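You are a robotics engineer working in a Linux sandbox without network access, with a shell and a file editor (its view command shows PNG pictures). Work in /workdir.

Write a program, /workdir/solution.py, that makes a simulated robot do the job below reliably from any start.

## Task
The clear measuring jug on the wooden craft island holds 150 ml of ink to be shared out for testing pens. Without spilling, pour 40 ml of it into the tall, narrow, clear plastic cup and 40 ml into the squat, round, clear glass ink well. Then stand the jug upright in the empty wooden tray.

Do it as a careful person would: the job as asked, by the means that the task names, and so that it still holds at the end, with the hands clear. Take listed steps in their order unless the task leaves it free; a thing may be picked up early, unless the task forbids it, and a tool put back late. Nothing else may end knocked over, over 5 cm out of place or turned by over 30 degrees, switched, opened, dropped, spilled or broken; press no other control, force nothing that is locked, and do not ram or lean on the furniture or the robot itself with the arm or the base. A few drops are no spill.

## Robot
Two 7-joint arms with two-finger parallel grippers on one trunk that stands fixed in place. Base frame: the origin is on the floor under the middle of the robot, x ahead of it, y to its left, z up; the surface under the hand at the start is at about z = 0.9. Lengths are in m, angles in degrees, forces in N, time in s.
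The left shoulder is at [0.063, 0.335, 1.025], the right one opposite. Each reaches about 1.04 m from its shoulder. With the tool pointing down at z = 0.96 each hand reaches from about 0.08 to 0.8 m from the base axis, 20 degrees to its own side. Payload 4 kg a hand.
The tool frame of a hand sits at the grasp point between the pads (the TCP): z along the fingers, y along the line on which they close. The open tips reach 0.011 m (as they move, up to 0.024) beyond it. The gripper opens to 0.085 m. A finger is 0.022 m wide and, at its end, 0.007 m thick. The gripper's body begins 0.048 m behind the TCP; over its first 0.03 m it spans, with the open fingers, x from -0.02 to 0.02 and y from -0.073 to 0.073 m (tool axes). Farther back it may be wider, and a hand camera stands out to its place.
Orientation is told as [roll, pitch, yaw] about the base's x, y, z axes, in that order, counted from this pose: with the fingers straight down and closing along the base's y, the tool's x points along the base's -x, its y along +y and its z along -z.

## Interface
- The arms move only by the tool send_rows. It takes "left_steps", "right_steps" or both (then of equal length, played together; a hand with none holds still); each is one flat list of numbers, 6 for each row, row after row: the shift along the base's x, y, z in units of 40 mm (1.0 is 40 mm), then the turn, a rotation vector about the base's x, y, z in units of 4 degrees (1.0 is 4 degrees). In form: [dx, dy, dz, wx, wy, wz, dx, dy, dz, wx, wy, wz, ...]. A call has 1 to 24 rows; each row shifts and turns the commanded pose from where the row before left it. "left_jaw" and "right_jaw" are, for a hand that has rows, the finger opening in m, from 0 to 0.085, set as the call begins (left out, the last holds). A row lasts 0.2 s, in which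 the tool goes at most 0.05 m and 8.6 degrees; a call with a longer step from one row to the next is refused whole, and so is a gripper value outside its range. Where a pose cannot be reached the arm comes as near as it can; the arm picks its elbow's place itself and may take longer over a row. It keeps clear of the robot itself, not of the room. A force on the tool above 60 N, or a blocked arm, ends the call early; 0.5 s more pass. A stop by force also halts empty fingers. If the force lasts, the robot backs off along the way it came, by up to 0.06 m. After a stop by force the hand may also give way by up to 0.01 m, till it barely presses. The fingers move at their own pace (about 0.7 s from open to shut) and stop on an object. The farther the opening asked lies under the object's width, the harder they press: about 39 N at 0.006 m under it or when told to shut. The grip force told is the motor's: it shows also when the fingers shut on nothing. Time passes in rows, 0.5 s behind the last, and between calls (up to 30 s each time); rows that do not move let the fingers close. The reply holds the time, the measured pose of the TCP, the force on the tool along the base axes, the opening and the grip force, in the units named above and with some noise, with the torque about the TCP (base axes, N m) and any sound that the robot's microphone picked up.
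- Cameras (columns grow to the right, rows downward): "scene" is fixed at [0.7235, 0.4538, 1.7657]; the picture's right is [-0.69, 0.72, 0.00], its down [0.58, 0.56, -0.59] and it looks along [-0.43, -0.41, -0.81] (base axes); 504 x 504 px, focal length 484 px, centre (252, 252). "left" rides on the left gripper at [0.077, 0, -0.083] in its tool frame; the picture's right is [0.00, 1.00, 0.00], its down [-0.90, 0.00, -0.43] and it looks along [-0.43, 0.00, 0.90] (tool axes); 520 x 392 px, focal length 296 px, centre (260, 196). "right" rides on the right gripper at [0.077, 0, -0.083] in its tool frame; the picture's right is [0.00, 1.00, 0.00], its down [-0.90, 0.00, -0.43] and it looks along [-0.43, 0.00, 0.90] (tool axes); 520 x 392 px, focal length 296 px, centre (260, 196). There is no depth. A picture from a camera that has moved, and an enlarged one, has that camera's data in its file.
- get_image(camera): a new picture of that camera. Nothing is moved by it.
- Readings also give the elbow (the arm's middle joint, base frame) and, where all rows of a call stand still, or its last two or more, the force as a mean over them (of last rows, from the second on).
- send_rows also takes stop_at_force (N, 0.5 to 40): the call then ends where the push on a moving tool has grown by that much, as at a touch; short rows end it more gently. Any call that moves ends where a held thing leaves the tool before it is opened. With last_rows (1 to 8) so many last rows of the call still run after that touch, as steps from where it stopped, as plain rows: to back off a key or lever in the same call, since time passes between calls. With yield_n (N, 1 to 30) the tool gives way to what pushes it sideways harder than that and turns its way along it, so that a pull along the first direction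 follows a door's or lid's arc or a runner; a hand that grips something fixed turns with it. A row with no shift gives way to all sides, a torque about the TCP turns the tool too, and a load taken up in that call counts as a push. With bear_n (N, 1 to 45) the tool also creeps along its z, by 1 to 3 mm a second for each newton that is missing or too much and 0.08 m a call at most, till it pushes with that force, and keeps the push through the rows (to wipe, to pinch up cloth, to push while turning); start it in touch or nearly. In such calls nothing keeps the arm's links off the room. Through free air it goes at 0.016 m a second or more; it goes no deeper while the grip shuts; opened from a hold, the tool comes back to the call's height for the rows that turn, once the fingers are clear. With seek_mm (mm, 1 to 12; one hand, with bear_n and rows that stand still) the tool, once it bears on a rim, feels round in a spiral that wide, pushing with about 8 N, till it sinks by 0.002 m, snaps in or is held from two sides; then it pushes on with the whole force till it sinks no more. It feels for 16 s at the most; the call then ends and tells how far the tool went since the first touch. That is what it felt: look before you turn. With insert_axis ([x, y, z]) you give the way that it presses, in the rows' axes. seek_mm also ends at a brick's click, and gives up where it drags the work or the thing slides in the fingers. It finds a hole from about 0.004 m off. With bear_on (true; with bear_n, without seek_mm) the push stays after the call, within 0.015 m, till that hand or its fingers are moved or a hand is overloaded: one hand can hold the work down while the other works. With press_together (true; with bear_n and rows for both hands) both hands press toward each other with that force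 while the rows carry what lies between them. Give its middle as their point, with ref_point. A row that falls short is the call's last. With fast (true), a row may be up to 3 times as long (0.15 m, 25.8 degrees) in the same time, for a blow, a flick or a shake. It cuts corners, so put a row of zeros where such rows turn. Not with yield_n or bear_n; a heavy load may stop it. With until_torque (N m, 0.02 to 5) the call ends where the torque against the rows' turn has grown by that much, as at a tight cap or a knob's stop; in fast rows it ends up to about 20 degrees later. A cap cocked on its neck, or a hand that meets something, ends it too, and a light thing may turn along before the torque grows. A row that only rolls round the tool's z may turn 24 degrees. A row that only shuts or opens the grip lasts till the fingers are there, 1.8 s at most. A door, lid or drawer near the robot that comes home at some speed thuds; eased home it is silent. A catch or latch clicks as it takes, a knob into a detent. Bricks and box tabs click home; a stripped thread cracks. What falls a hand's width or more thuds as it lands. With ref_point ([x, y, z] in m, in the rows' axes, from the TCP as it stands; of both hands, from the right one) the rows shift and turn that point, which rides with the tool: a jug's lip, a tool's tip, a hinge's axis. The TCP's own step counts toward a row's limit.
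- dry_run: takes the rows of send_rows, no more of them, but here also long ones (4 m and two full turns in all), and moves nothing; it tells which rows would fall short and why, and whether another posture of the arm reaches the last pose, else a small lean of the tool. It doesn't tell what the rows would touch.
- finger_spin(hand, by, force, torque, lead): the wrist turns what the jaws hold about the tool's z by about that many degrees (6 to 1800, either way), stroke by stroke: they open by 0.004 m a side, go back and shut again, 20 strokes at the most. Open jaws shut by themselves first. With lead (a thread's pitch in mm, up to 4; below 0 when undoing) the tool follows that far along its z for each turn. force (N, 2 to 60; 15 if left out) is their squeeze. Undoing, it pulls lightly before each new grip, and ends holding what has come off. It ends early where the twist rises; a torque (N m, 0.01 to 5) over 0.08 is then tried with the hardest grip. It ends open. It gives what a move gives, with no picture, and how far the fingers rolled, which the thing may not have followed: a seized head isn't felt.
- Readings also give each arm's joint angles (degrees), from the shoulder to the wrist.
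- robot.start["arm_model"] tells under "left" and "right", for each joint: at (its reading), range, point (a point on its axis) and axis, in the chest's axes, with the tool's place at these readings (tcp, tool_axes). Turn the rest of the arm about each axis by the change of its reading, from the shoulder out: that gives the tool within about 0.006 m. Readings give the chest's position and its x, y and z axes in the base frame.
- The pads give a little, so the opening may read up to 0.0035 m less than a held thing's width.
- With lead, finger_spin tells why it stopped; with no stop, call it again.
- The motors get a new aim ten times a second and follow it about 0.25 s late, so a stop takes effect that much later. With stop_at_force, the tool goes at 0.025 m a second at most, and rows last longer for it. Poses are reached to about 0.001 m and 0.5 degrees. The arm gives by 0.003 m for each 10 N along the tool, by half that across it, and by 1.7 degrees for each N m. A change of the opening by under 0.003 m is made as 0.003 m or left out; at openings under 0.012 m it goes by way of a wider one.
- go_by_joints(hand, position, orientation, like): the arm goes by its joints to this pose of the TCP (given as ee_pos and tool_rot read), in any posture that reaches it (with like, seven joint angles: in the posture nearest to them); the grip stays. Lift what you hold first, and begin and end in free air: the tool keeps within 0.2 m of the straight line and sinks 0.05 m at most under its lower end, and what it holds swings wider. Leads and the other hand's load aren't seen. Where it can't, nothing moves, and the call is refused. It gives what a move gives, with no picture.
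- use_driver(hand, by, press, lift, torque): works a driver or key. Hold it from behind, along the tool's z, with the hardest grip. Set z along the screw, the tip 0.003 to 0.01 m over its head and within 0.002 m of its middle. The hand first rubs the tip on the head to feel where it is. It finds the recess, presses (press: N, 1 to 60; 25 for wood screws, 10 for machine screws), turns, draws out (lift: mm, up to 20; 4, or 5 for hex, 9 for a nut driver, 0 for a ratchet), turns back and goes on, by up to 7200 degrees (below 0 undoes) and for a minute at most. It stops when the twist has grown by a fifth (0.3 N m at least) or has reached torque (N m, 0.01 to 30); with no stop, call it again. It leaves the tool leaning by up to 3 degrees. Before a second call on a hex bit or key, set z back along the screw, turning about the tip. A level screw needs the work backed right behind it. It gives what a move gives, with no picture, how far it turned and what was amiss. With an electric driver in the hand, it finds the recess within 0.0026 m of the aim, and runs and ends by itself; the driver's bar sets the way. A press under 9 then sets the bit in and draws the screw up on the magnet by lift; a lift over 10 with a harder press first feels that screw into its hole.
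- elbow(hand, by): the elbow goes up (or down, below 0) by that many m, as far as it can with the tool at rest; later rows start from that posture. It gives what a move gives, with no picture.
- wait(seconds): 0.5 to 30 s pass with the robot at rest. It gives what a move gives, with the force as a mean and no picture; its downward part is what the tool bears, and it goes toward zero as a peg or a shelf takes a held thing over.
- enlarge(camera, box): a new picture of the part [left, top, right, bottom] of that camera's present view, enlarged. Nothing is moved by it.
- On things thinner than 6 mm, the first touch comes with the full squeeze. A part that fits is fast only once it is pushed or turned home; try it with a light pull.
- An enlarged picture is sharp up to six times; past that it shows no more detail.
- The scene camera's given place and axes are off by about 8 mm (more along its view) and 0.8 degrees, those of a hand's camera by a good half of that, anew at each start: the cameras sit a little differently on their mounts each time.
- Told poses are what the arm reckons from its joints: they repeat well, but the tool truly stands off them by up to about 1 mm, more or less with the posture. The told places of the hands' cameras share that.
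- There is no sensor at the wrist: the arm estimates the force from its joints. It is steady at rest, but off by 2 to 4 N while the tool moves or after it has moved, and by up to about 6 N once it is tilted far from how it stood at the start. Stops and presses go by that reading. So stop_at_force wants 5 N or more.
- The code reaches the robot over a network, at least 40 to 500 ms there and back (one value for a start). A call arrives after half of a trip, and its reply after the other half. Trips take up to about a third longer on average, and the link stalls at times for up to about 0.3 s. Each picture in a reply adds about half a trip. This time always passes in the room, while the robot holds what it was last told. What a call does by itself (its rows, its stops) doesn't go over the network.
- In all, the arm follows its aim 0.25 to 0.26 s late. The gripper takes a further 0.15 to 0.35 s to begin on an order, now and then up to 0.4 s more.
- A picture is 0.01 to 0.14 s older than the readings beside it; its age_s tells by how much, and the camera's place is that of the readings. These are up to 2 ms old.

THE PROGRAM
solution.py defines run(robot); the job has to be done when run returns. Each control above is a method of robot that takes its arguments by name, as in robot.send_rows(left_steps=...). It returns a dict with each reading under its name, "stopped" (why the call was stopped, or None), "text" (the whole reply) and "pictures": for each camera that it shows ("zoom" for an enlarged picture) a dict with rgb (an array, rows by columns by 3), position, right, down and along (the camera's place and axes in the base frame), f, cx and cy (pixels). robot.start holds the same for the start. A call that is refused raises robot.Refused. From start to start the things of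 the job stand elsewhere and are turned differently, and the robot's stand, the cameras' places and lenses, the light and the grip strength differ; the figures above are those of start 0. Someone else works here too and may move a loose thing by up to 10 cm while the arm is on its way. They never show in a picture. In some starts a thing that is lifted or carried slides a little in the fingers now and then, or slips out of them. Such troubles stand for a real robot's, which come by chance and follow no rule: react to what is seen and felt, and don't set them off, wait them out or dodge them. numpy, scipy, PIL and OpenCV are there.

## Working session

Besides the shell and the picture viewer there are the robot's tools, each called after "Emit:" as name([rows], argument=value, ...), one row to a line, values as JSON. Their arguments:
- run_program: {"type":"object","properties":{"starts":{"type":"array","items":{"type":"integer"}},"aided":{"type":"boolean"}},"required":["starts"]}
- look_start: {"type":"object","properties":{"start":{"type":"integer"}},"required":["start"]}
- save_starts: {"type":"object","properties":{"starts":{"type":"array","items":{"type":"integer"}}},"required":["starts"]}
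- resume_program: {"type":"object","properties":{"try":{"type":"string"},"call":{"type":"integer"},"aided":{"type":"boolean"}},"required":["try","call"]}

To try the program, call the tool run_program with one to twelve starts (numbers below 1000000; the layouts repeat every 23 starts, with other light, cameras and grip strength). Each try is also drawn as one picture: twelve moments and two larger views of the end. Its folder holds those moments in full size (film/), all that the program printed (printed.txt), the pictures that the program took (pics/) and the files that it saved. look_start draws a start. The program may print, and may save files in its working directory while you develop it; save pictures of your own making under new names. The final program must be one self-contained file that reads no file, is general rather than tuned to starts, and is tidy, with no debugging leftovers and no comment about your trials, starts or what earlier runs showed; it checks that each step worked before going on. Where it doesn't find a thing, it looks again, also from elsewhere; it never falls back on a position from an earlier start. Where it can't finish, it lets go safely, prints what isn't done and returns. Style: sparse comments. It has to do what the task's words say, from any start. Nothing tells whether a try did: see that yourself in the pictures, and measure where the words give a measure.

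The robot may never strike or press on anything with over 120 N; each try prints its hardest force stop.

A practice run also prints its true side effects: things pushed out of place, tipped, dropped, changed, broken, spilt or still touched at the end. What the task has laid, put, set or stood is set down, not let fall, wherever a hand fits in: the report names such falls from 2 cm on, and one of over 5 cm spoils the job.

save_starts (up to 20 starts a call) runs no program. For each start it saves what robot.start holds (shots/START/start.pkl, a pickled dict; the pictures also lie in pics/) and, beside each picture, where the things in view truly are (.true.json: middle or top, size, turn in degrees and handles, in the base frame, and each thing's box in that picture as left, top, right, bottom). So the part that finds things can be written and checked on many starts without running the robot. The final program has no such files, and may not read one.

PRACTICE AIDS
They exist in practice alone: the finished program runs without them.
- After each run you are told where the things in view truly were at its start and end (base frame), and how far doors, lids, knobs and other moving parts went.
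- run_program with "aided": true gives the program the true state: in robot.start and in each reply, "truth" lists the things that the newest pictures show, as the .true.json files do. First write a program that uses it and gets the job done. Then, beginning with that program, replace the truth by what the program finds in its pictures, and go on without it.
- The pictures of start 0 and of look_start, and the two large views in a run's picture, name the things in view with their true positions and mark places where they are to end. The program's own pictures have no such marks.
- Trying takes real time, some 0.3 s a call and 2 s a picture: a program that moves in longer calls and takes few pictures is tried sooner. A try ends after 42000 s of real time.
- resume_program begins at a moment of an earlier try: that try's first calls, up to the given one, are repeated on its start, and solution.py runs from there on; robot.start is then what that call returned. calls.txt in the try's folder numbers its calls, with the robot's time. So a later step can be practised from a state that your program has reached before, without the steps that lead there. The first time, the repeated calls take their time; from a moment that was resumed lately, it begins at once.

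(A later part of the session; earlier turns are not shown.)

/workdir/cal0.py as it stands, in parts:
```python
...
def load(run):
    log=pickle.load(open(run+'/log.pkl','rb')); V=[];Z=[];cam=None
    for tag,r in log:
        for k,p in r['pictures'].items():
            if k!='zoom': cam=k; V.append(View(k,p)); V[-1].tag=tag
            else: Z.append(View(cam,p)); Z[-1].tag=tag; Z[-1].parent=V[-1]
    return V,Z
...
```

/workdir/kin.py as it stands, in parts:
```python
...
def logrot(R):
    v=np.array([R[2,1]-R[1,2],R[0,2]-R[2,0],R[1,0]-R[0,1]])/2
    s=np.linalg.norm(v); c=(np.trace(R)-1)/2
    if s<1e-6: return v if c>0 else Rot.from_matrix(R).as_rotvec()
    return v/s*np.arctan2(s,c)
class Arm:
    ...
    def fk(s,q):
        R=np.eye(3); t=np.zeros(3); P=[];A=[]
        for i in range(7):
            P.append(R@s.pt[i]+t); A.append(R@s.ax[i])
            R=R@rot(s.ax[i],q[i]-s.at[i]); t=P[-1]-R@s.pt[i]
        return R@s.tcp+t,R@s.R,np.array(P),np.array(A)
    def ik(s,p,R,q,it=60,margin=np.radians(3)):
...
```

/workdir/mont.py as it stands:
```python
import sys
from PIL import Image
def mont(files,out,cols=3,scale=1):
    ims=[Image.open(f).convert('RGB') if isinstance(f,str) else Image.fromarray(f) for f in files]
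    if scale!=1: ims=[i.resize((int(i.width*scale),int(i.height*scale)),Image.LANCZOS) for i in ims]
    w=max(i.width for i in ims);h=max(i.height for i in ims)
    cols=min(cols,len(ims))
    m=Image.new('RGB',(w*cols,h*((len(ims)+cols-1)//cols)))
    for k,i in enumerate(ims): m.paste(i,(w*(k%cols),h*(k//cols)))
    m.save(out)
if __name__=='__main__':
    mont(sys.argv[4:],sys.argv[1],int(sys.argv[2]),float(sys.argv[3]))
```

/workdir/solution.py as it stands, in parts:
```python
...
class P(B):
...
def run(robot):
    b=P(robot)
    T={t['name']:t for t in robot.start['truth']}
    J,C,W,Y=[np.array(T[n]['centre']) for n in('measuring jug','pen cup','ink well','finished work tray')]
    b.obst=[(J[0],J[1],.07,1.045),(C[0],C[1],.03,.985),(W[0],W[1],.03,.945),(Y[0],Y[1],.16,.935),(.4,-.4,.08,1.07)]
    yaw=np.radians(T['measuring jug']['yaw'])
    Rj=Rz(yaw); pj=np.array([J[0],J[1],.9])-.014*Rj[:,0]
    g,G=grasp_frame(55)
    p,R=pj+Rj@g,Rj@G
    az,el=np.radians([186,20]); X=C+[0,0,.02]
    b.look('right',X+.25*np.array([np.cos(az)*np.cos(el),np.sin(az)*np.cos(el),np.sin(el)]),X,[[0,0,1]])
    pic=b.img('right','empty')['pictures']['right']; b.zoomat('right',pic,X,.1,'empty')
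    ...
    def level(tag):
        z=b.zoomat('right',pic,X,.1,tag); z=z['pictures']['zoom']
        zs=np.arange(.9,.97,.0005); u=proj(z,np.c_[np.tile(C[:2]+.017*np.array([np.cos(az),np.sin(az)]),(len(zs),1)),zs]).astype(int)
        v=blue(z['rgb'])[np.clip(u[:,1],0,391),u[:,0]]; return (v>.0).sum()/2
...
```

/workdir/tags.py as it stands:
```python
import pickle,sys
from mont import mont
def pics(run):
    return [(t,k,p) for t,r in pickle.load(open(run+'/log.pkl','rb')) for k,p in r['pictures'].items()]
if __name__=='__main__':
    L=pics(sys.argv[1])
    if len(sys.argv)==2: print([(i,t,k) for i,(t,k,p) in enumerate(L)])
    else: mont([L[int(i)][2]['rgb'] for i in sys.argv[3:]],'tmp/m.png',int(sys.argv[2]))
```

```bash
cd /workdir; grep -v '^ ' runs/006_start0/printed.txt | grep '\[' | cut -c1-200 | head -24; python3 tags.py runs/006_start0 | cut -c1-1600
```

```text
goq right 3.9 None [ 63.  14.  -8. 108.  57.  51.  80.] [62.4, 14.6, -9.3, 108.5, 58.1, 51.8, 79.2] [-0.0003  0.0002 -0.0005]
goq left 15.7 None [ 63. -19. 116. 120. -37.  74. -56.] [61.1, -19.8, 113.6, 120.2, -36.1, 73.0, -57.2] [ 0.0002 -0.0002  0.0001]
at 17.4 [0.3982, 0.3514, 1.0103] [0.1, -55.1, -54.3] [-1.3, -0.2, -1.3] [-0.18, -0.31, 0.44] 0.0853 0.2 [75.9, -25.4, 114.1, 129.4, -41.8, 52.4, -56.3] []
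shut 20.2 [0.3981, 0.3516, 1.0104] [0.2, -55.0, -54.3] [-1.5, -0.6, -1.9] [-0.12, -0.3, 0.47] 0.0218 38.6 [75.7, -25.3, 114.0, 129.4, -41.8, 52.4, -56.3] []
lift 23.3 [0.3981, 0.3514, 1.0702] [0.4, -54.9, -54.5] [-0.3, -0.5, -3.7] [0.17, -0.03, -0.03] 0.0218 38.4 [65.2, -14.8, 107.1, 123.3, -44.8, 67.0, -60.3] []
over 28.8 [0.5608, 0.1908, 1.1681] [-0.1, -9.8, -104.9] [-0.5, 1.8, -3.2] [-0.23, 0.02, 0.07] 0.0218 38.5 [167.7, -37.7, 123.9, 42.9, 22.6, 108.4, -103.2] []
ready 32.8 [0.5521, 0.1571, 1.1352] [0.1, 6.9, -105.2] [1.0, 0.7, -3.6] [-0.1, 0.04, -0.09] 0.0218 38.8 [175.2, -43.1, 105.5, 50.4, 50.5, 112.4, -119.4] []
63.0 34.4 [0.5511, 0.1553, 1.1366] [0.2, 8.0, -105.1] [0.7, 0.4, -3.7] [0.11, 0.08, 0.12] 0.0218 38.6 [175.3, -47.0, 94.8, 50.3, 59.7, 117.3, -123.4] []
63.5 36.3 [0.5494, 0.1557, 1.1366] [0.2, 8.0, -105.1] [0.8, 0.3, -3.6] [0.12, 0.05, 0.09] 0.0218 38.8 [175.2, -46.9, 94.7, 50.7, 59.5, 117.2, -123.7] []
64.0 38.8 [0.5489, 0.1546, 1.1366] [0.4, 8.4, -105.1] [0.9, 1.3, -3.7] [0.03, 0.21, 0.12] 0.0218 38.3 [175.3, -46.7, 94.8, 51.1, 59.6, 117.1, -124.0] []
64.5 41.2 [0.5476, 0.1553, 1.1367] [0.7, 8.8, -105.1] [-0.1, 0.6, -3.9] [0.05, -0.01, 0.02] 0.0218 39.1 [175.1, -46.5, 94.7, 51.8, 59.6, 116.9, -124.4] []
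65.0 43.7 [0.5468, 0.1542, 1.1369] [0.9, 9.2, -105.0] [0.3, -0.1, -4.2] [0.11, 0.03, -0.1] 0.0218 39.1 [175.2, -46.3, 94.8, 52.2, 59.7, 116.8, -124.7] []
65.5 46.1 [0.5464, 0.1551, 1.1372] [0.9, 9.2, -105.0] [0.4, -0.3, -3.3] [0.15, 0.0, 0.02] 0.0218 39.4 [175.0, -46.2, 94.7, 52.4, 59.6, 116.7, -124.8] []
66.0 48.6 [0.545, 0.1538, 1.1381] [1.2, 9.6, -104.9] [-0.2, 1.0, -3.3] [-0.06, -0.18, 0.03] 0.0218 39.0 [175.3, -46.5, 93.6, 52.6, 60.8, 117.4, -125.5] []
66.5 51.0 [0.5443, 0.1549, 1.1378] [1.4, 10.0, -104.9] [0.2, 1.5, -3.2] [-0.24, -0.06, -0.1] 0.0218 38.6 [175.0, -46.3, 93.5, 53.4, 60.8, 117.1, -125.8] []
67.0 53.5 [0.5439, 0.1542, 1.1381] [1.6, 10.4, -104.9] [0.2, 1.2, -3.5] [-0.15, -0.02, -0.1] 0.0218 39.0 [175.1, -46.2, 93.7, 53.7, 61.0, 117.0, -126.1] []
67.5 56.0 [0.5427, 0.1544, 1.138] [1.6, 10.4, -104.8] [1.1, 1.1, -2.7] [-0.22, 0.06, -0.15] 0.0218 39.0 [175.0, -46.1, 93.6, 54.0, 60.8, 117.0, -126.2] []
68.0 58.4 [0.5415, 0.1538, 1.1383] [1.4, 11.1, -104.9] [0.8, 0.2, -3.0] [-0.05, -0.04, -0.22] 0.0218 39.0 [175.6, -46.0, 94.0, 53.8, 61.1, 117.4, -126.2] []
68.5 60.3 [0.5412, 0.1537, 1.1391] [1.9, 11.1, -105.1] [0.5, 0.2, -2.6] [-0.05, 0.14, -0.04] 0.0218 38.5 [175.2, -45.8, 93.7, 54.5, 61.0, 117.0, -126.3] []
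69.0 62.1 [0.5396, 0.1538, 1.1388] [2.1, 11.5, -105.1] [0.5, -0.6, -2.7] [0.1, 0.13, 0.05] 0.0218 39.5 [175.1, -45.6, 93.7, 55.2, 61.0, 116.8, -126.7] []
69.5 71.2 [0.5396, 0.1538, 1.1387] [2.1, 11.5, -105.1] [0.5, -0.8, -2.6] [0.11, 0.15, 0.06] 0.0218 39.0 [175.1, -45.6, 93.7, 55.2, 61.0, 116.8, -126.7] []
70.0 80.5 [0.5381, 0.1538, 1.1389] [2.3, 11.8, -105.1] [0.6, -0.9, -2.3] [0.03, 0.2, 0.09] 0.0218 38.8 [175.1, -45.4, 93.7, 55.8, 61.1, 116.7, -127.1] []
70.5 89.5 [0.5378, 0.1534, 1.1394] [2.6, 12.2, -105.0] [1.6, -1.1, -2.3] [0.11, 0.18, 0.05] 0.0218 39.2 [175.2, -45.9, 92.2, 56.0, 62.5, 117.5, -127.8] []
71.0 91.4 [0.5365, 0.1531, 1.1398] [2.7, 12.6, -105.0] [1.3, -0.7, -2.3] [0.09, 0.13, -0.01] 0.0218 39.1 [175.2, -45.7, 92.3, 56.5, 62.5, 117.4, -128.1] []
[(0, 'empty', 'right'), (1, 'empty', 'zoom'), (2, 'shut', 'left'), (3, 'th63.0', 'zoom'), (4, 'th63.5', 'zoom'), (5, 'th64.0', 'zoom'), (6, 'th64.5', 'zoom'), (7, 'th65.0', 'zoom'), (8, 'th65.5', 'zoom'), (9, 'th66.0', 'zoom'), (10, 'th66.5', 'zoom'), (11, 'th67.0', 'zoom'), (12, 'th67.5', 'zoom'), (13, 'th68.0', 'zoom'), (14, 'th68.5', 'zoom'), (15, 'th69.0', 'zoom'), (16, 'wait', 'zoom'), (17, 'wait', 'zoom'), (18, 'wait', 'zoom'), (19, 'th', 'left'), (20, 'th69.5', 'zoom'), (21, 'wait', 'zoom'), (22, 'wait', 'zoom'), (23, 'wait', 'zoom'), (24, 'th', 'left'), (25, 'th70.0', 'zoom'), (26, 'wait', 'zoom'), (27, 'wait', 'zoom'), (28, 'wait', 'zoom'), (29, 'th', 'left'), (30, 'th70.5', 'zoom'), (31, 'th71.0', 'zoom'), (32, 'th71.5', 'zoom'), (33, 'wait', 'zoom'), (34, 'wait', 'zoom'), (35, 'wait', 'zoom'), (36, 'th', 'left'), (37, 'th72.0', 'zoom'), (38, 'wait', 'zoom'), (39, 'wait', 'zoom'), (40, 'wait', 'zoom'), (41, 'th', 'left'), (42, 'th72.5', 'zoom'), (43, 'wait', 'zoom'), (44, 'wait', 'zoom'), (45, 'wait',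 'zoom'), (46, 'th', 'left'), (47, 'th73.0', 'zoom'), (48, 'wait', 'zoom'), (49, 'wait', 'zoom'), (50, 'wait', 'zoom'), (51, 'th', 'left'), (52, 'th73.5', 'zoom'), (53, 'wait', 'zoom'), (54, 'wait', 'zoom'), (55, 'wait', 'zoom'), (56, 'th', 'left'), (57, 'th74.0', 'zoom'), (58, 'wait', 'zoom'), (59, 'wait', 'zoom'), (60, 'wait', 'zoom'), (61, 'th', 'left'), (62, 'th74.5', 'zoom'), (63, 'wait', 'zoom'), (64, 'wait', 'zoom'), (65, 'wait', 'zoom'), (66, 'th', 'left'), (67, 'th75.0', 'zoom'), (68, 'wait', 'zoom'), (69, 'wait', 'zoom'), (70, 'wait', 'zoom'), (71, 'th', 'le
```

```bash
cd /workdir; python3 tags.py runs/006_start0 4 5 7 9 11 14 15 18 25 31 32 37 -2
```

```text
(no output)
```

View /workdir/tmp/m.png

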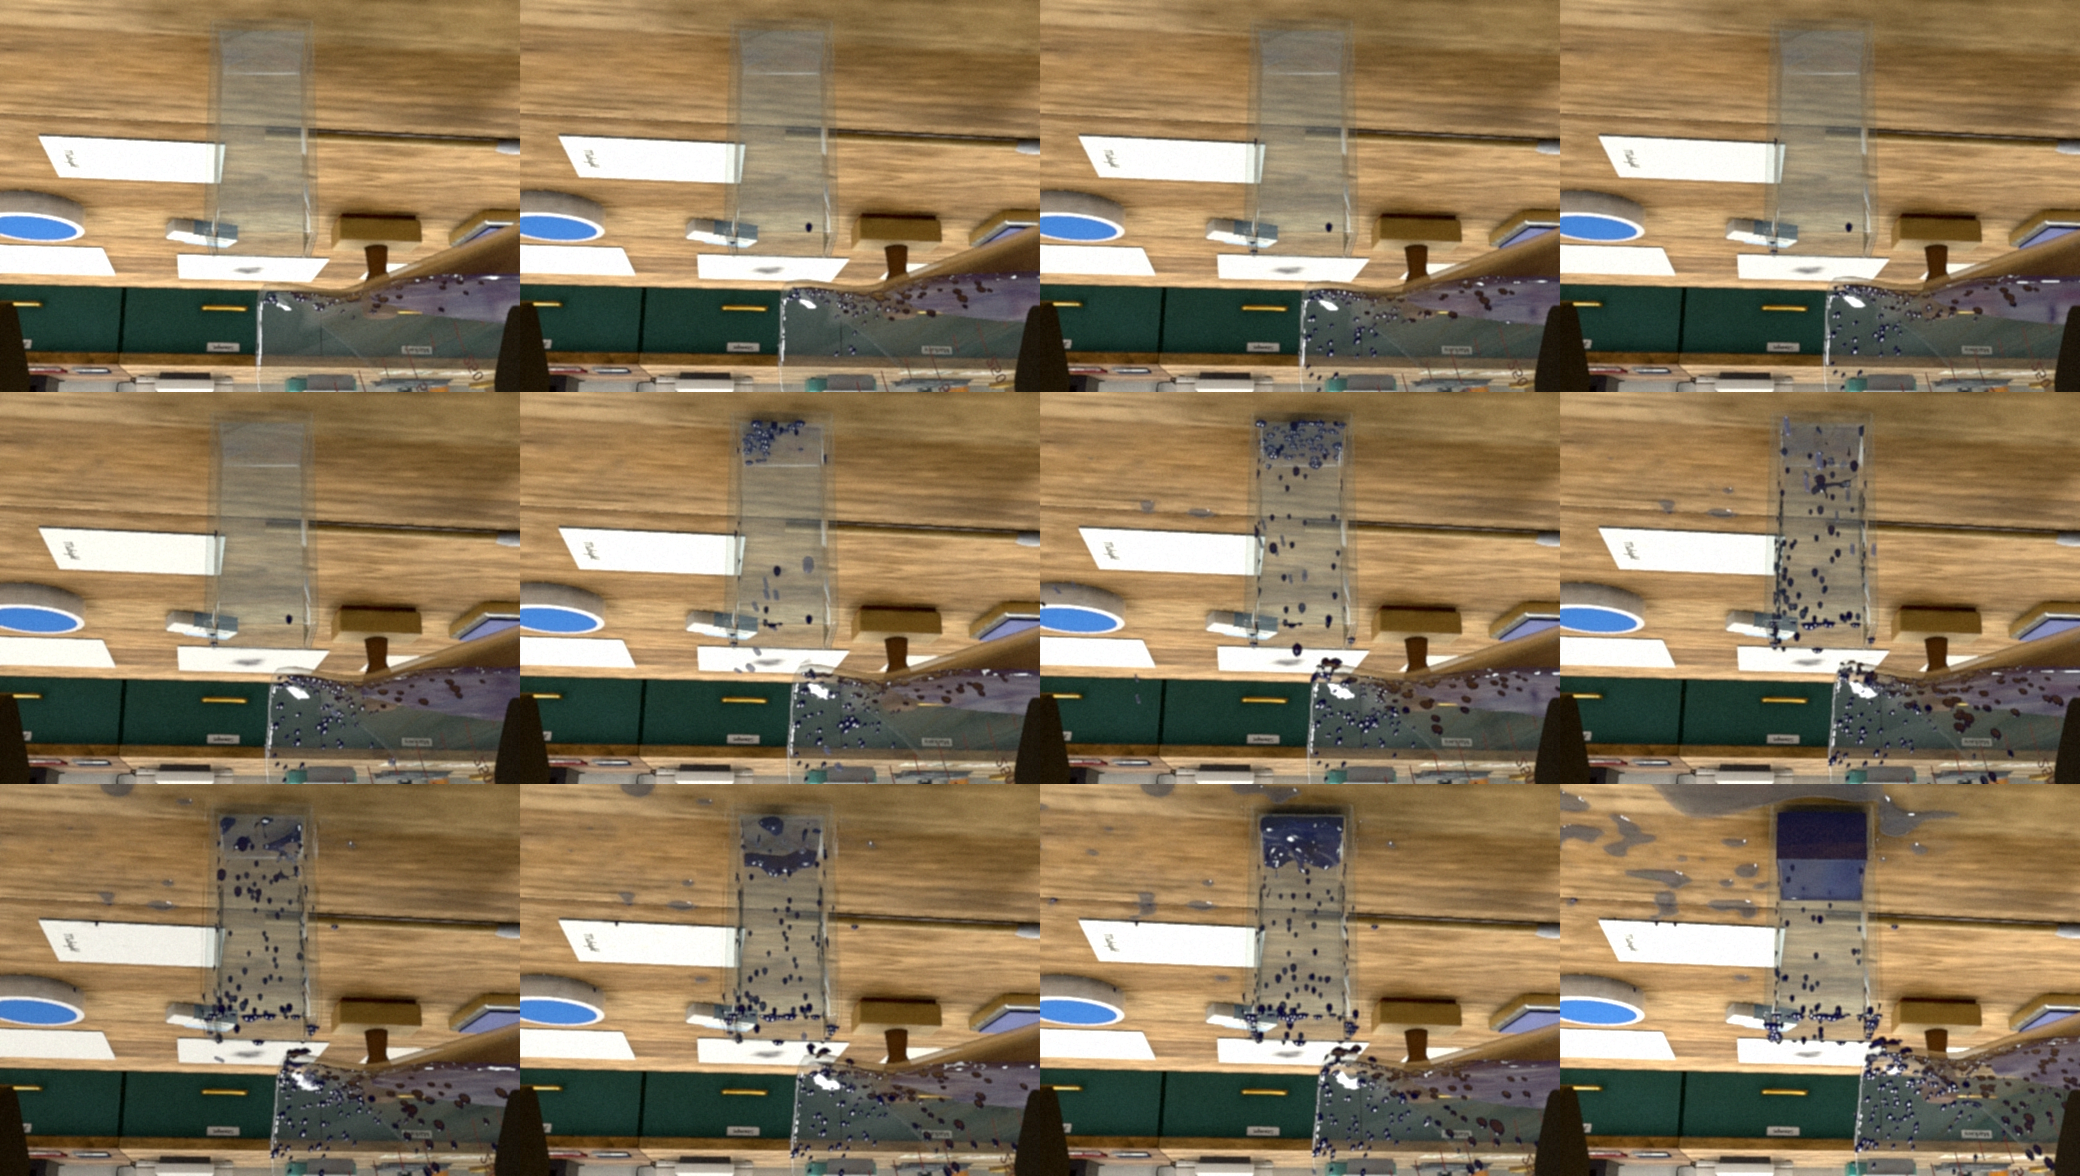

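```bash
cd /workdir; for r in runs/00[3-6]*; do echo $r; ls -l --time-style=full-iso $r | awk '{print $7,$9}'; done; python3 -c "
from tags import *
import glob
L=pics('runs/006_start0')
f=sorted(glob.glob('runs/006_start0/film/*'));print(f)
mont([L[i][2]['rgb'] for i in (19,41,-4,-3,-1)]+[f[-1]],'tmp/m.png',3,1.3)
"
```

```text
runs/003_start0
 
00:00:00.000000000 calls.txt
13:10:33.187036972 film
00:00:00.000000000 film.png
13:10:23.991429294 log.pkl
13:10:23.981893835 pics
13:10:17.139036385 printed.txt
13:10:02.341389075 solution.py
runs/004_start0
 
00:00:00.000000000 calls.txt
13:15:44.827048362 film
00:00:00.000000000 film.png
13:15:35.155048008 log.pkl
13:15:35.102771081 pics
13:15:35.147048008 printed.txt
13:12:58.196725893 solution.py
runs/005_start0
 
00:00:00.000000000 calls.txt
13:41:55.359105764 film
00:00:00.000000000 film.png
13:41:03.127103855 log.pkl
13:41:03.107207295 pics
13:40:04.311101705 printed.txt
13:19:53.231932055 solution.py
runs/006_start0
 
00:00:00.000000000 calls.txt
14:42:29.767238598 film
00:00:00.000000000 film.png
14:40:20.851233887 log.pkl
14:40:20.814997769 pics
14:39:22.155231741 printed.txt
13:43:51.290708450 solution.py
['runs/006_start0/film/00_0s.png', 'runs/006_start0/film/01_29s.png', 'runs/006_start0/film/02_41s.png', 'runs/006_start0/film/03_59s.png', 'runs/006_start0/film/04_70s.png', 'runs/006_start0/film/05_88s.png', 'runs/006_start0/film/06_100s.png', 'runs/006_start0/film/07_121s.png', 'runs/006_start0/film/08_135s.png', 'runs/006_start0/film/09_162s.png', 'runs/006_start0/film/10_180s.png', 'runs/006_start0/film/11_196s.png']
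```

View /workdir/tmp/m.png

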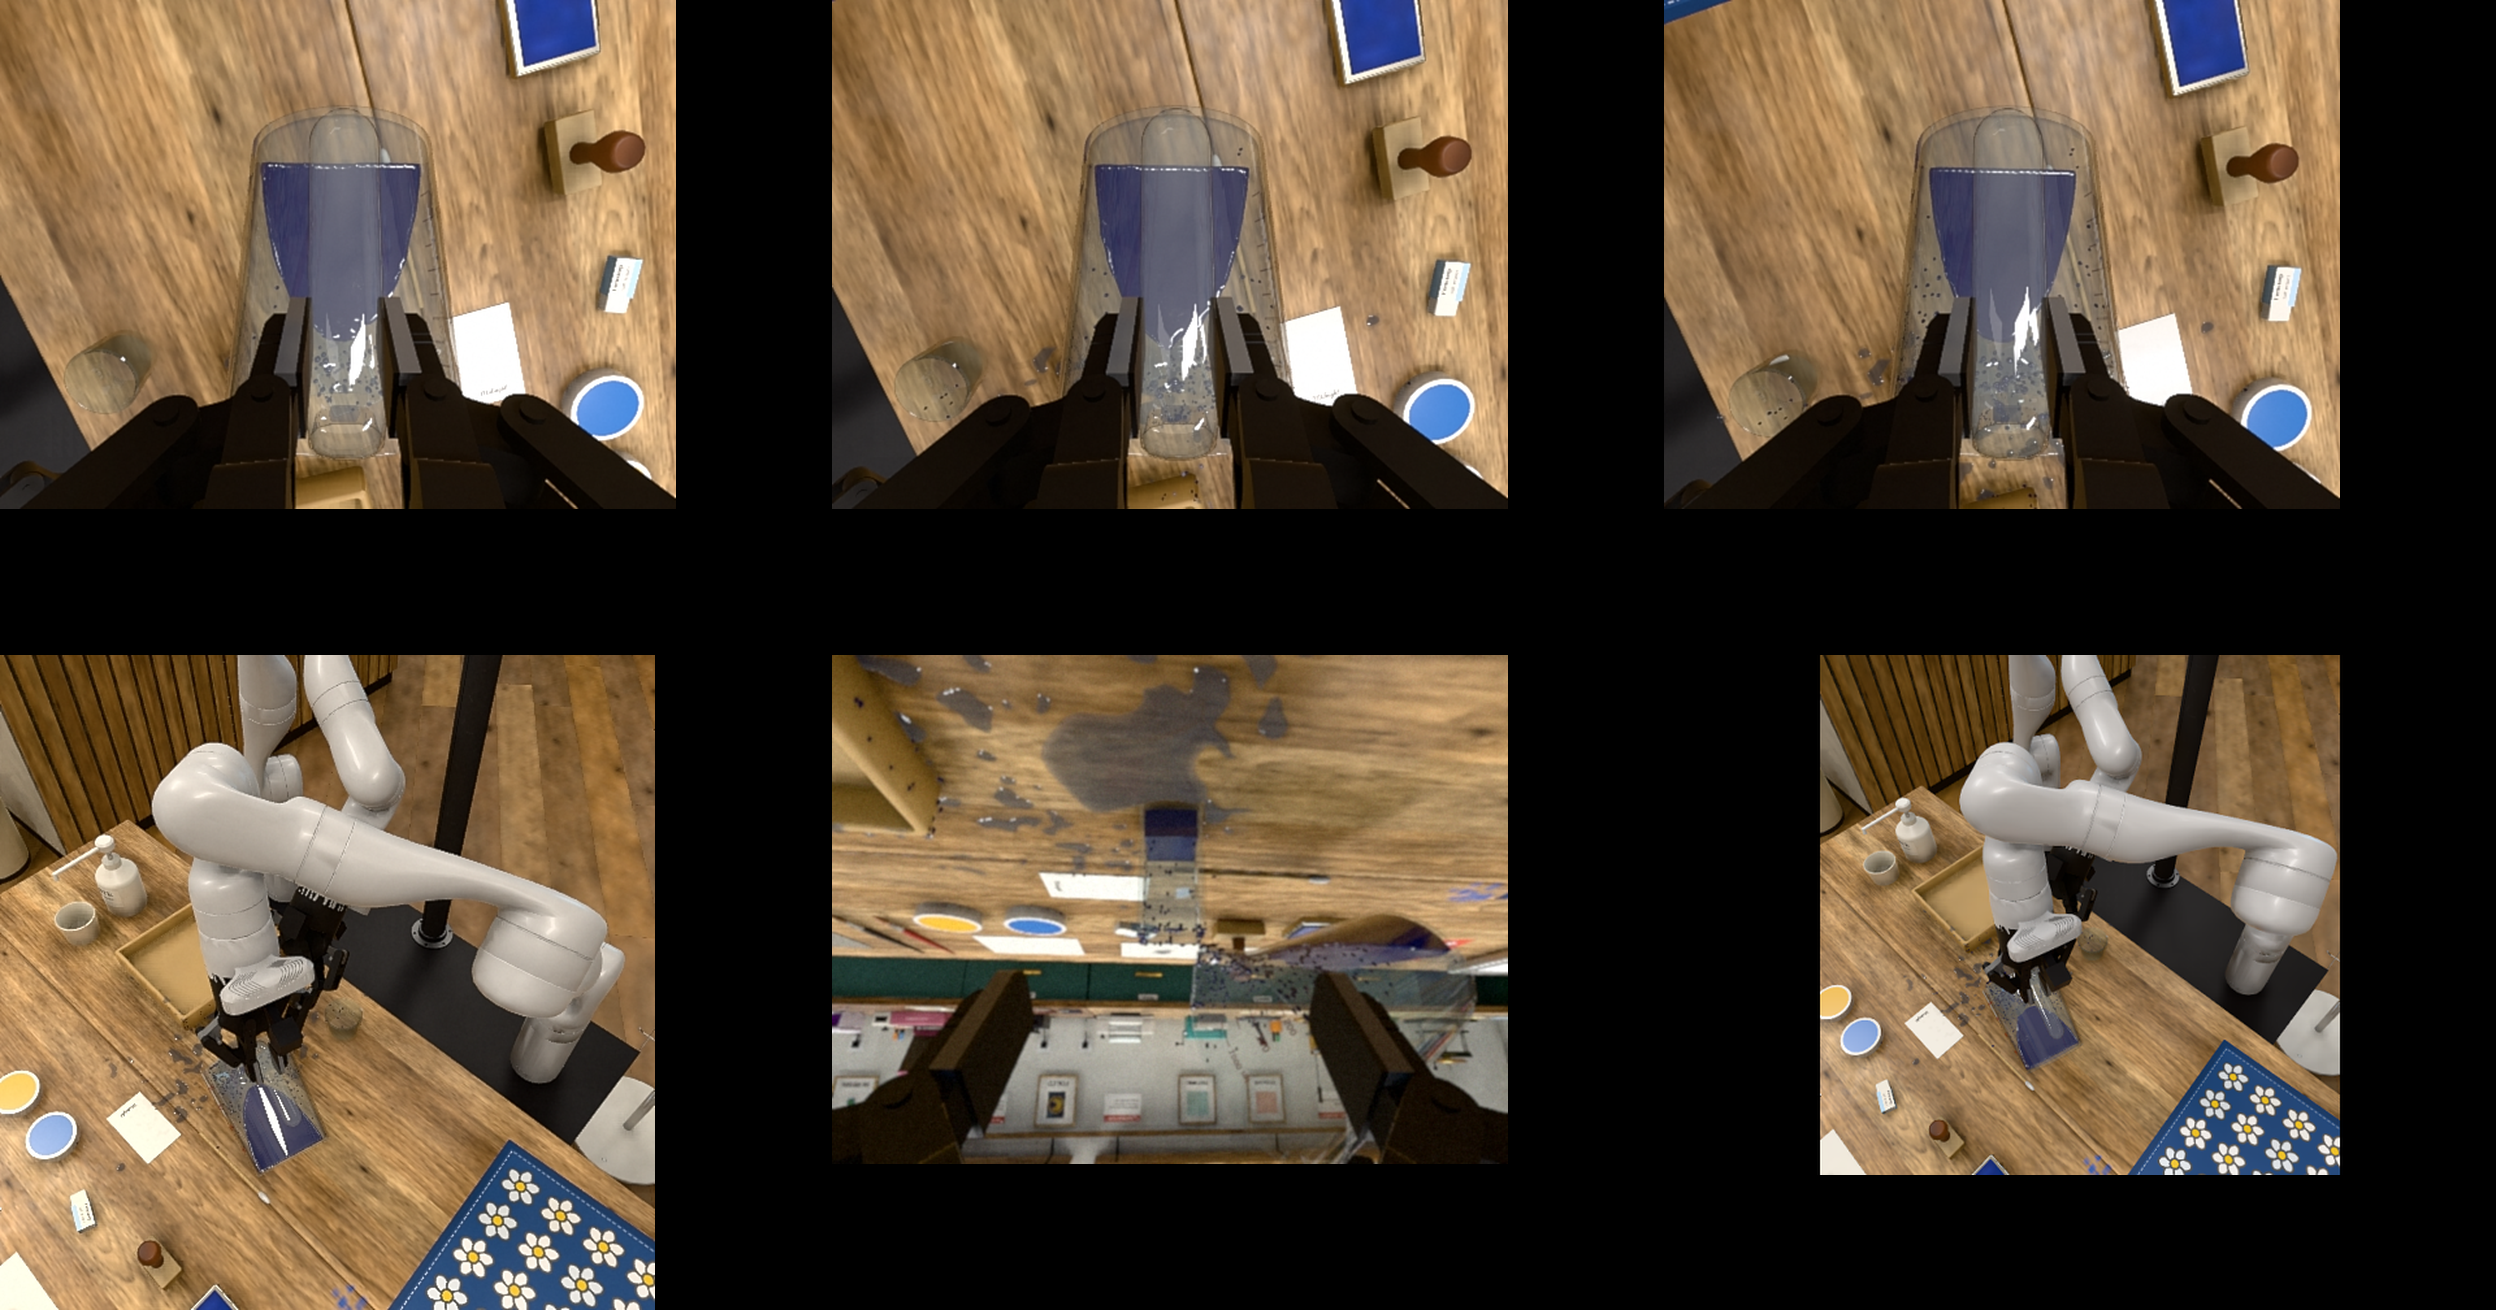

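```bash
cd /workdir
cat > trk.py <<'EOF'
import pickle,numpy as np
from kin import *
st=pickle.load(open('shots/0/start.pkl','rb')); a=Arm(st,'left')
R0=np.diag([-1.,1,-1])
for run in('005','006'):
    log=[r for t,r in pickle.load(open(f'runs/{run}_start0/log.pkl','rb')) if 'left_ee_pos' in r]
    for r0,r1 in list(zip(log,log[1:]))[1:9]:
        q=np.radians(r0['left_joint angles']); p0,Ra,_,_=a.fk(q); p1,Rb,_,_=a.fk(np.radians(r1['left_joint angles']))
        w=logrot(Rb@Ra.T)
        for t in np.linspace(0,1,30):
            q2=a.ik(p0+(p1-p0)*t,Rot.from_rotvec(w*t).as_matrix()@Ra,q,margin=0)
            if q2 is None: break
            q=q2
        print(run,np.degrees(q).round(0),np.round(r1['left_joint angles']))
EOF
python3 trk.py
```

```text
005 [ 73. -17. 108. 127. -37.  53. -67.] [ 73. -17. 107. 126. -37.  53. -68.]
005 [ 73. -17. 107. 127. -37.  53. -67.] [ 73. -17. 107. 127. -37.  53. -67.]
005 [ 54.  -5.  96. 119. -42.  71. -66.] [ 54.  -4.  96. 119. -43.  72. -66.]
005 [  69.   41.  109.   70.  -44.  117. -105.] [  72.   30.   91.   70.  -32.  108. -117.]
005 [  64.   41.   85.   62.  -32.  114. -119.] [  64.   39.   81.   62.  -29.  113. -121.]
005 [  64.   39.   81.   62.  -29.  113. -121.] [  64.   39.   81.   62.  -29.  113. -121.]
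005 [  63.   40.   80.   60.  -29.  115. -122.] [  62.   39.   77.   60.  -27.  114. -123.]
005 [  61.   40.   76.   58.  -27.  115. -124.] [  61.   40.   76.   58.  -28.  115. -124.]
006 [ 76. -25. 115. 129. -42.  53. -56.] [ 76. -25. 114. 129. -42.  52. -56.]
006 [ 76. -25. 114. 129. -42.  52. -56.] [ 76. -25. 114. 129. -42.  52. -56.]
006 [ 65. -15. 107. 123. -45.  67. -60.] [ 65. -15. 107. 123. -45.  67. -60.]
006 [ 168.  -37.  125.   43.   22.  108. -103.] [ 168.  -38.  124.   43.   23.  108. -103.]
006 [ 175.  -43.  105.   51.   51.  113. -120.] [ 175.  -43.  106.   50.   50.  112. -119.]
006 [ 175.  -47.   96.   50.   59.  117. -123.] [ 175.  -47.   95.   50.   60.  117. -123.]
006 [ 175.  -47.   95.   50.   60.  117. -123.] [ 175.  -47.   95.   51.   60.  117. -124.]
006 [ 175.  -47.   95.   51.   60.  117. -124.] [ 175.  -47.   95.   51.   60.  117. -124.]
```

```bash
cd /workdir; mkdir -p src; cat > src/a_geom.py <<'EOF'
"""Share ink from a jug between a pen cup and an ink well, then stand the jug in the tray.

One hand carries the jug by its handle; the other hand's camera reads the ink level.
Lengths are in m, angles in radians unless a name says otherwise, amounts in ml.
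"""
import cv2
import numpy as np
from scipy import ndimage
from scipy.optimize import least_squares
from scipy.spatial.transform import Rotation

rad = np.radians
TABLE = 0.9
UP = np.array([0.0, 0.0, 1.0])
TOOL_ZERO = np.diag([-1.0, 1.0, -1.0])
CAMERA_AT = np.array([0.077, 0.0, -0.083])
CAMERA_AXES = np.array([[0, 1, 0], [-0.9029, 0, -0.4299], [-0.4299, 0, 0.9029]]).T

# Jug frame: origin under the middle of its floor, x toward the handle.
LIP = np.array([-0.072, 0.0, 0.141])
GRIP = np.array([0.094, 0.0, 0.108])


class Failed(Exception):
    """A step of the job could not be done."""


def unit(v):
    return v / np.linalg.norm(v, axis=-1, keepdims=True)


def wrap(angle):
    return (angle + np.pi) % (2 * np.pi) - np.pi


def heading(angle):
    angle = np.asarray(angle, float)
    return np.stack([np.cos(angle), np.sin(angle), 0 * angle], -1)


def spin(axis, angle):
    """Rotation matrices about one unit axis for any array of angles."""
    k = np.cross(np.eye(3), axis)
    angle = np.asarray(angle, float)[..., None, None]
    return np.eye(3) + np.sin(angle) * k + (1 - np.cos(angle)) * (k @ k)


def turn_of(R):
    return Rotation.from_matrix(R).as_rotvec()


def apply(R, v):
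    return (R @ np.asarray(v)[..., None])[..., 0]


def transpose(R):
    return np.swapaxes(R, -1, -2)


def eased(n):
    t = np.arange(1, n + 1) / n
    return t * t * (3 - 2 * t)


def jug_axes(yaw, tilt):
    return spin(UP, yaw) @ spin([0, -1, 0], tilt)


EOF
cat > src/b_arm.py <<'EOF'
# ---------------------------------------------------------------- arms

HAND_BALLS = np.array([
    [0, .048, 0, .014], [0, -.048, 0, .014], [0, .055, -.04, .02], [0, -.055, -.04, .02],
    [0, .05, -.07, .025], [0, -.05, -.07, .025], [0, 0, -.085, .04], [0, 0, -.125, .045],
    [0, 0, -.17, .048], [0, 0, -.22, .048], [0, 0, -.27, .05], [0, 0, -.31, .058],
    [.083, 0, -.097, .033], [.055, .025, -.16, .03], [.055, -.025, -.16, .03]])
ARM_RADII = np.r_[HAND_BALLS[:, 3], np.full(10, 0.06)]


class Arm:
    """Kinematics of one arm; every method takes whole batches of postures."""

    def __init__(self, start, hand):
        model = start["arm_model"][hand]
        chest = np.array(start["chest position"])
        self.rest = rad(model["at"])
        self.low, self.high = rad(model["range"]).T
        self.low[3] = rad(12)  # a straight elbow is as bad as a limit
        self.points = np.array(model["point"]) + chest
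        self.axes = unit(np.array(model["axis"]))
        self.tcp = np.array(model["tcp"]) + chest
        self.tool = Rotation.from_matrix(np.array(model["tool_axes"]).T).as_matrix()

    def forward(self, q):
        R, t = np.eye(3), np.zeros(q.shape[:-1] + (3,))
        points, axes = [], []
        for i in range(7):
            points.append(R @ self.points[i] + t)
            R = R @ spin(self.axes[i], q[..., i] - self.rest[i])
            axes.append(R @ self.axes[i])
            t = points[-1] - R @ self.points[i]
        return R @ self.tcp + t, R @ self.tool, np.stack(points, -2), np.stack(axes, -2)

    def solve(self, q, p, R, rounds):
        """Least joint motion toward the poses, as the arm's own controller moves."""
        for k in range(rounds + 1):
            at, axes_now, points, axes = self.forward(q)
            error = np.c_[p - at, 0.3 * turn_of(R @ transpose(axes_now))]
            miss = np.linalg.norm(error, axis=1)
            if k == rounds:
                return q, miss
            error *= np.minimum(1, 0.15 / (miss + 1e-9))[:, None]
            J = np.concatenate([np.cross(axes, at[:, None] - points), 0.3 * axes], 2)
            step = apply(J, np.linalg.solve(transpose(J) @ J + 2e-4 * np.eye(6), error[..., None])[..., 0])
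            q = np.clip(q + step / np.maximum(1, np.abs(step).max(1) / 0.4)[:, None], self.low, self.high)

    def slack(self, q):
        return np.minimum(q - self.low, self.high - q).min(-1)

    def postures(self, p, R, also=None):
        """Elbow-up postures for the poses: (index of the pose, posture)."""
        side = self.axes[0, 2]
        wrist = p - 0.31 * R[:, :, 2] - self.points[1]
        seeds = []
        for swivel in (-0.7, 0, 0.7):
            for roll, bend in ((0, 1.2), (1.6, 1.0), (-1.6, 1.0), (1.6, -1.0), (-1.6, -1.0)):
                for twist in (-1.7, 1.7):
                    seed = np.tile([0, 0.5, swivel, 1.3, roll, bend, twist], (len(p), 1))
                    seed[:, 0] = side * np.arctan2(wrist[:, 1], wrist[:, 0]) + 0.7 * swivel
                    seeds.append(seed)
        if also is not None:
            seeds.append(np.tile(also, (len(p), 1)))
        which = np.tile(np.arange(len(p)), len(seeds))
        q, miss = self.solve(np.concatenate(seeds), p[which], R[which], 22)
        good = (miss < 5e-4) & (self.forward(q)[2][:, 3, 2] > 1.2)
        which, q = which[good], q[good]
        first = np.unique(np.c_[which, np.round(q / 0.6)], axis=0, return_index=True)[1]
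        return which[first], q[first]

    def balls(self, q):
        """Middles of the balls (ARM_RADII) that cover the arm."""
        p, R, points, _ = self.forward(q)
        hand = p[..., None, :] + HAND_BALLS[:, :3] @ transpose(R)
        share = np.linspace(0, 1, 6)[:5, None]
        links = [points[..., a, None, :] * (1 - share) + points[..., b, None, :] * share
                 for a, b in ((1, 3), (3, 5))]
        return np.concatenate([hand] + links, -2)


def room_gap(balls, radii, posts):
    """Least gap to the table, the robot's mast and upright posts (x, y, radius, top)."""
    x, y, z = np.moveaxis(balls, -1, 0)
    gap = np.minimum(z - TABLE, np.hypot(x, y) - 0.05)
    for px, py, radius, top in posts:
        aside, above = np.hypot(x - px, y - py) - radius, z - top
        gap = np.minimum(gap, np.hypot(np.maximum(aside, 0), np.maximum(above, 0)))
    return (gap - radii).min(-1)


def ball_gap(a, a_radii, b, b_radii):
    square = (a * a).sum(-1)[..., None] + (b * b).sum(-1) - 2 * a @ b.T
    return (np.sqrt(np.maximum(square, 0)) - a_radii[:, None] - b_radii).min((-1, -2))


EOF
cat > src/c_plan.py <<'EOF'
# ---------------------------------------------------------------- planning
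# A jug state is [x, y, z, yaw, tilt], with x, y, z the place of its lip.

CARRY_TILT = rad(48)
FULL_TILT = rad(79)
_ring = heading(np.arange(12) * np.pi / 6)
JUG_SKIN = np.concatenate([_ring * r + UP * z for r, z in ((.05, 0), (.053, .04), (.055, .075), (.057, .11), (.06, .145))]
                          + [[LIP, [.094, 0, .03]]])
JUG_BALLS = np.array([[0, 0, .03], [0, 0, .075], [0, 0, .12]])
JUG_RADII = np.array([.06, .06, .07])


class Hold:
    """The tool's pose in the jug's frame (one, or a batch)."""

    def __init__(self, p, R):
        self.p, self.R = p, R

    @classmethod
    def on_handle(cls, lean, side):
        R = spin([0, 1, 0], lean) @ TOOL_ZERO @ spin(UP, np.where(np.asarray(side) > 0, np.pi, 0))
        return cls(GRIP - 0.004 * R[..., 2], R)

    def __getitem__(self, index):
        return Hold(self.p[index], self.R[index])

    def tool(self, state):
        axes = jug_axes(state[..., 3], state[..., 4])
        return state[..., :3] + apply(axes, self.p - LIP), axes @ self.R


def jug_points(state, points):
    return state[..., None, :3] + (points - LIP) @ transpose(jug_axes(state[..., 3], state[..., 4]))


def standing(place, yaw, floor=TABLE):
    yaw = np.asarray(yaw, float)
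    lip = np.array([place[0], place[1], floor]) + apply(jug_axes(yaw, 0), LIP)
    return np.concatenate([lip, yaw[..., None], 0 * yaw[..., None]], -1)


def pouring(vessel, yaw, tilt):
    """The lip just over the vessel's mouth, no lower than the jug's foot allows."""
    yaw, tilt = np.broadcast_arrays(np.asarray(yaw, float), np.asarray(tilt, float))
    lip = np.r_[vessel.place, 0] + vessel.set_back * heading(yaw)
    foot = 0.010 + LIP[2] * np.cos(tilt) - 0.022 * np.sin(tilt)
    lip[..., 2] = TABLE + np.maximum(foot, vessel.height + vessel.lip_gap + 0.06 * np.maximum(rad(64) - tilt, 0))
    return np.concatenate([lip, yaw[..., None], tilt[..., None]], -1)


def carry(a, b, rise, share):
    """States on the way from a to b: up first, over at the given rise, down last."""
    share = np.asarray(share)[:, None]
    over = np.clip((share - 0.08) / 0.84, 0, 1)
    over = over * over * (3 - 2 * over)
    path = a[..., None, :] * (1 - over) + b[..., None, :] * over
    lowest = jug_points(path, JUG_SKIN[:12])[..., 2].min(-1)
    arch = np.clip(np.minimum(share, 1 - share)[:, 0] / 0.33, 0, 1)
    path[..., 2] += np.maximum(TABLE + np.asarray(rise)[..., None] - lowest, 0) * arch * arch * (3 - 2 * arch)
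    return path


def jug_gap(states, posts):
    skin = jug_points(states, JUG_SKIN)
    gap = np.full(skin.shape[:-1], 1.0)
    for x, y, radius, top in posts:
        aside, above = np.hypot(skin[..., 0] - x, skin[..., 1] - y) - radius, skin[..., 2] - top
        gap = np.minimum(gap, np.hypot(np.maximum(aside, 0), np.maximum(above, 0)))
    return gap.min(-1)


def follow(arm, q, hold, path, posts):
    """Run jug paths (batch, step, state) through the arm; gives end postures and a fault cost."""
    cost = np.zeros(len(q))
    for k in range(path.shape[1]):
        before = q
        q, miss = arm.solve(q, *hold.tool(path[:, k]), 2)
        fault = np.maximum.reduce([(rad(14) - arm.slack(q)) / rad(10), miss / 0.003 - 0.3,
                                   np.abs(q - before).max(1) / 0.5 - 0.5,
                                   (0.03 - room_gap(arm.balls(q), ARM_RADII, posts)) / 0.02])
        cost = np.maximum(cost, fault)
    return q, cost
EOF
cat > tplan.py <<'EOF'
import json,pickle,time
for f in('a_geom','b_arm','c_plan'): exec(open(f'src/{f}.py').read())
class Vs:
    def __init__(s,p,h,r): s.place=np.array(p[:2]); s.height=h; s.set_back=.004; s.lip_gap=.01; s.post=(p[0],p[1],r,TABLE+h)
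def layout(s):
    T={}
    for c in ['scene','left','right']:
        for t in json.load(open(f'shots/{s}/pics/000_{c}.true.json'))['things']: T.setdefault(t['name'],t)
    return T,pickle.load(open(f'shots/{s}/start.pkl','rb'))
if __name__=='__main__':
  for s in range(23):
    T,st=layout(s); t0=time.time()
    cup,well=Vs(T['pen cup']['centre'],.085,.029),Vs(T['ink well']['centre'],.045,.03)
    yaw=rad(T['measuring jug']['yaw']); J=np.array(T['measuring jug']['centre'])-.0135*heading(yaw); Y=T['finished work tray']['centre']
    posts=[cup.post,well.post]; out=[]
    arm=Arm(st,'left')
    for lean in(0,15,30,45,60):
        hold=Hold.on_handle(rad([lean,lean]),np.array([1,-1])); a=standing(J,yaw)
        w,q=arm.postures(*hold.tool(a)); 
        if not len(w): out.append('  -  '); continue
        hold=hold[w]; a=np.tile(a,(len(w),1)); cost=np.maximum(0,(rad(14)-arm.slack(q))/rad(10)); tot=0*cost
        for v in(cup,well,None):
            d=rad(np.arange(-200,201,20)); i=np.repeat(np.arange(len(q)),len(d)); y=a[i,3]+np.tile(d,len(q))
            if v:
                b=pouring(v,y,CARRY_TILT); tail=pouring(v,y[:,None],rad([55,62,69,76]))
                ok=jug_gap(tail,[p for p in posts if p is not v.post]).min(1)>.015
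                i,y,b,tail=i[ok],y[ok],b[ok],tail[ok]
                path=np.concatenate([carry(a[i],b,.1,np.linspace(0,1,13)[1:]),tail,b[:,None]],1)
            else:
                b=standing(Y,y,.908); path=carry(a[i],b,.06,np.linspace(0,1,13)[1:])
            q2,c=follow(arm,q[i],hold[i],path,posts); c=np.maximum(c,cost[i]); t2=tot[i]+np.abs(y-a[i,3])
            k=np.argsort(c+.05*t2)[:25]; q,cost,hold,a,tot=q2[k],c[k],hold[i][k],b[k],t2[k]
        out.append('%.2f/%3d'%(cost[0],np.degrees(tot[0])))
    print(s,round(np.degrees(yaw)),out,round(time.time()-t0,1))
EOF
python3 tplan.py
```

```text
0 126 ['0.75/ 59', '0.69/ 59', '0.58/ 59', '0.81/200', '0.97/220'] 1.4
1 -85 ['48.26/239', '58.16/260', '41.57/340', '44.06/ 79', '  -  '] 1.2
2 -84 ['22.44/199', '0.32/120', '0.50/100', '0.87/100', '1.60/140'] 1.4
3 -137 ['137.68/320', '111.12/139', '112.78/139', '104.76/119', '77.78/100'] 1.4
4 -164 ['0.21/ 60', '0.35/119', '0.46/119', '0.82/160', '1.42/ 40'] 1.5
5 24 ['22.49/219', '6.03/260', '  -  ', '  -  ', '  -  '] 0.6
6 17 ['0.15/160', '0.34/160', '3.41/ 80', '  -  ', '  -  '] 0.8
7 121 ['12.16/ 80', '1.09/ 40', '1.18/ 80', '1.25/ 40', '1.61/ 80'] 1.4
8 89 ['0.41/ 20', '0.47/ 40', '0.94/  0', '1.06/ 40', '1.15/ 59'] 1.3
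9 179 ['16.38/200', '8.76/180', '16.04/160', '22.92/ 60', '  -  '] 1.0
10 -78 ['19.28/140', '6.23/320', '51.00/259', '58.89/100', '52.92/100'] 1.2
11 -150 ['19.80/160', '1.10/179', '0.49/160', '0.92/179', '1.51/139'] 1.4
12 124 ['16.45/260', '0.84/ 80', '1.18/180', '3.82/299', '5.24/ 40'] 1.5
13 13 ['100.16/299', '128.38/259', '  -  ', '  -  ', '  -  '] 0.6
14 -171 ['0.25/ 40', '0.34/ 60', '0.80/ 60', '  -  ', '  -  '] 0.8
15 11 ['43.69/299', '83.84/440', '55.64/380', '  -  ', '  -  '] 0.8
16 -97 ['1.10/ 79', '1.11/ 80', '0.75/ 80', '0.73/179', '2.47/240'] 1.3
17 140 ['0.92/120', '0.59/100', '0.57/100', '0.97/100', '  -  '] 1.1
18 149 ['0.66/120', '0.70/ 80', '1.08/159', '3.36/ 59', '  -  '] 1.1
19 -36 ['0.69/119', '0.55/100', '1.47/160', '  -  ', '  -  '] 0.9
20 109 ['0.65/ 80', '0.63/ 39', '0.66/ 39', '1.18/ 40', '1.19/100'] 1.2
21 163 ['41.78/260', '71.22/440', '49.26/119', '35.43/340', '  -  '] 1.0
22 -107 ['0.66/ 59', '0.30/ 80', '0.44/100', '0.90/179', '2.30/159'] 1.3
```

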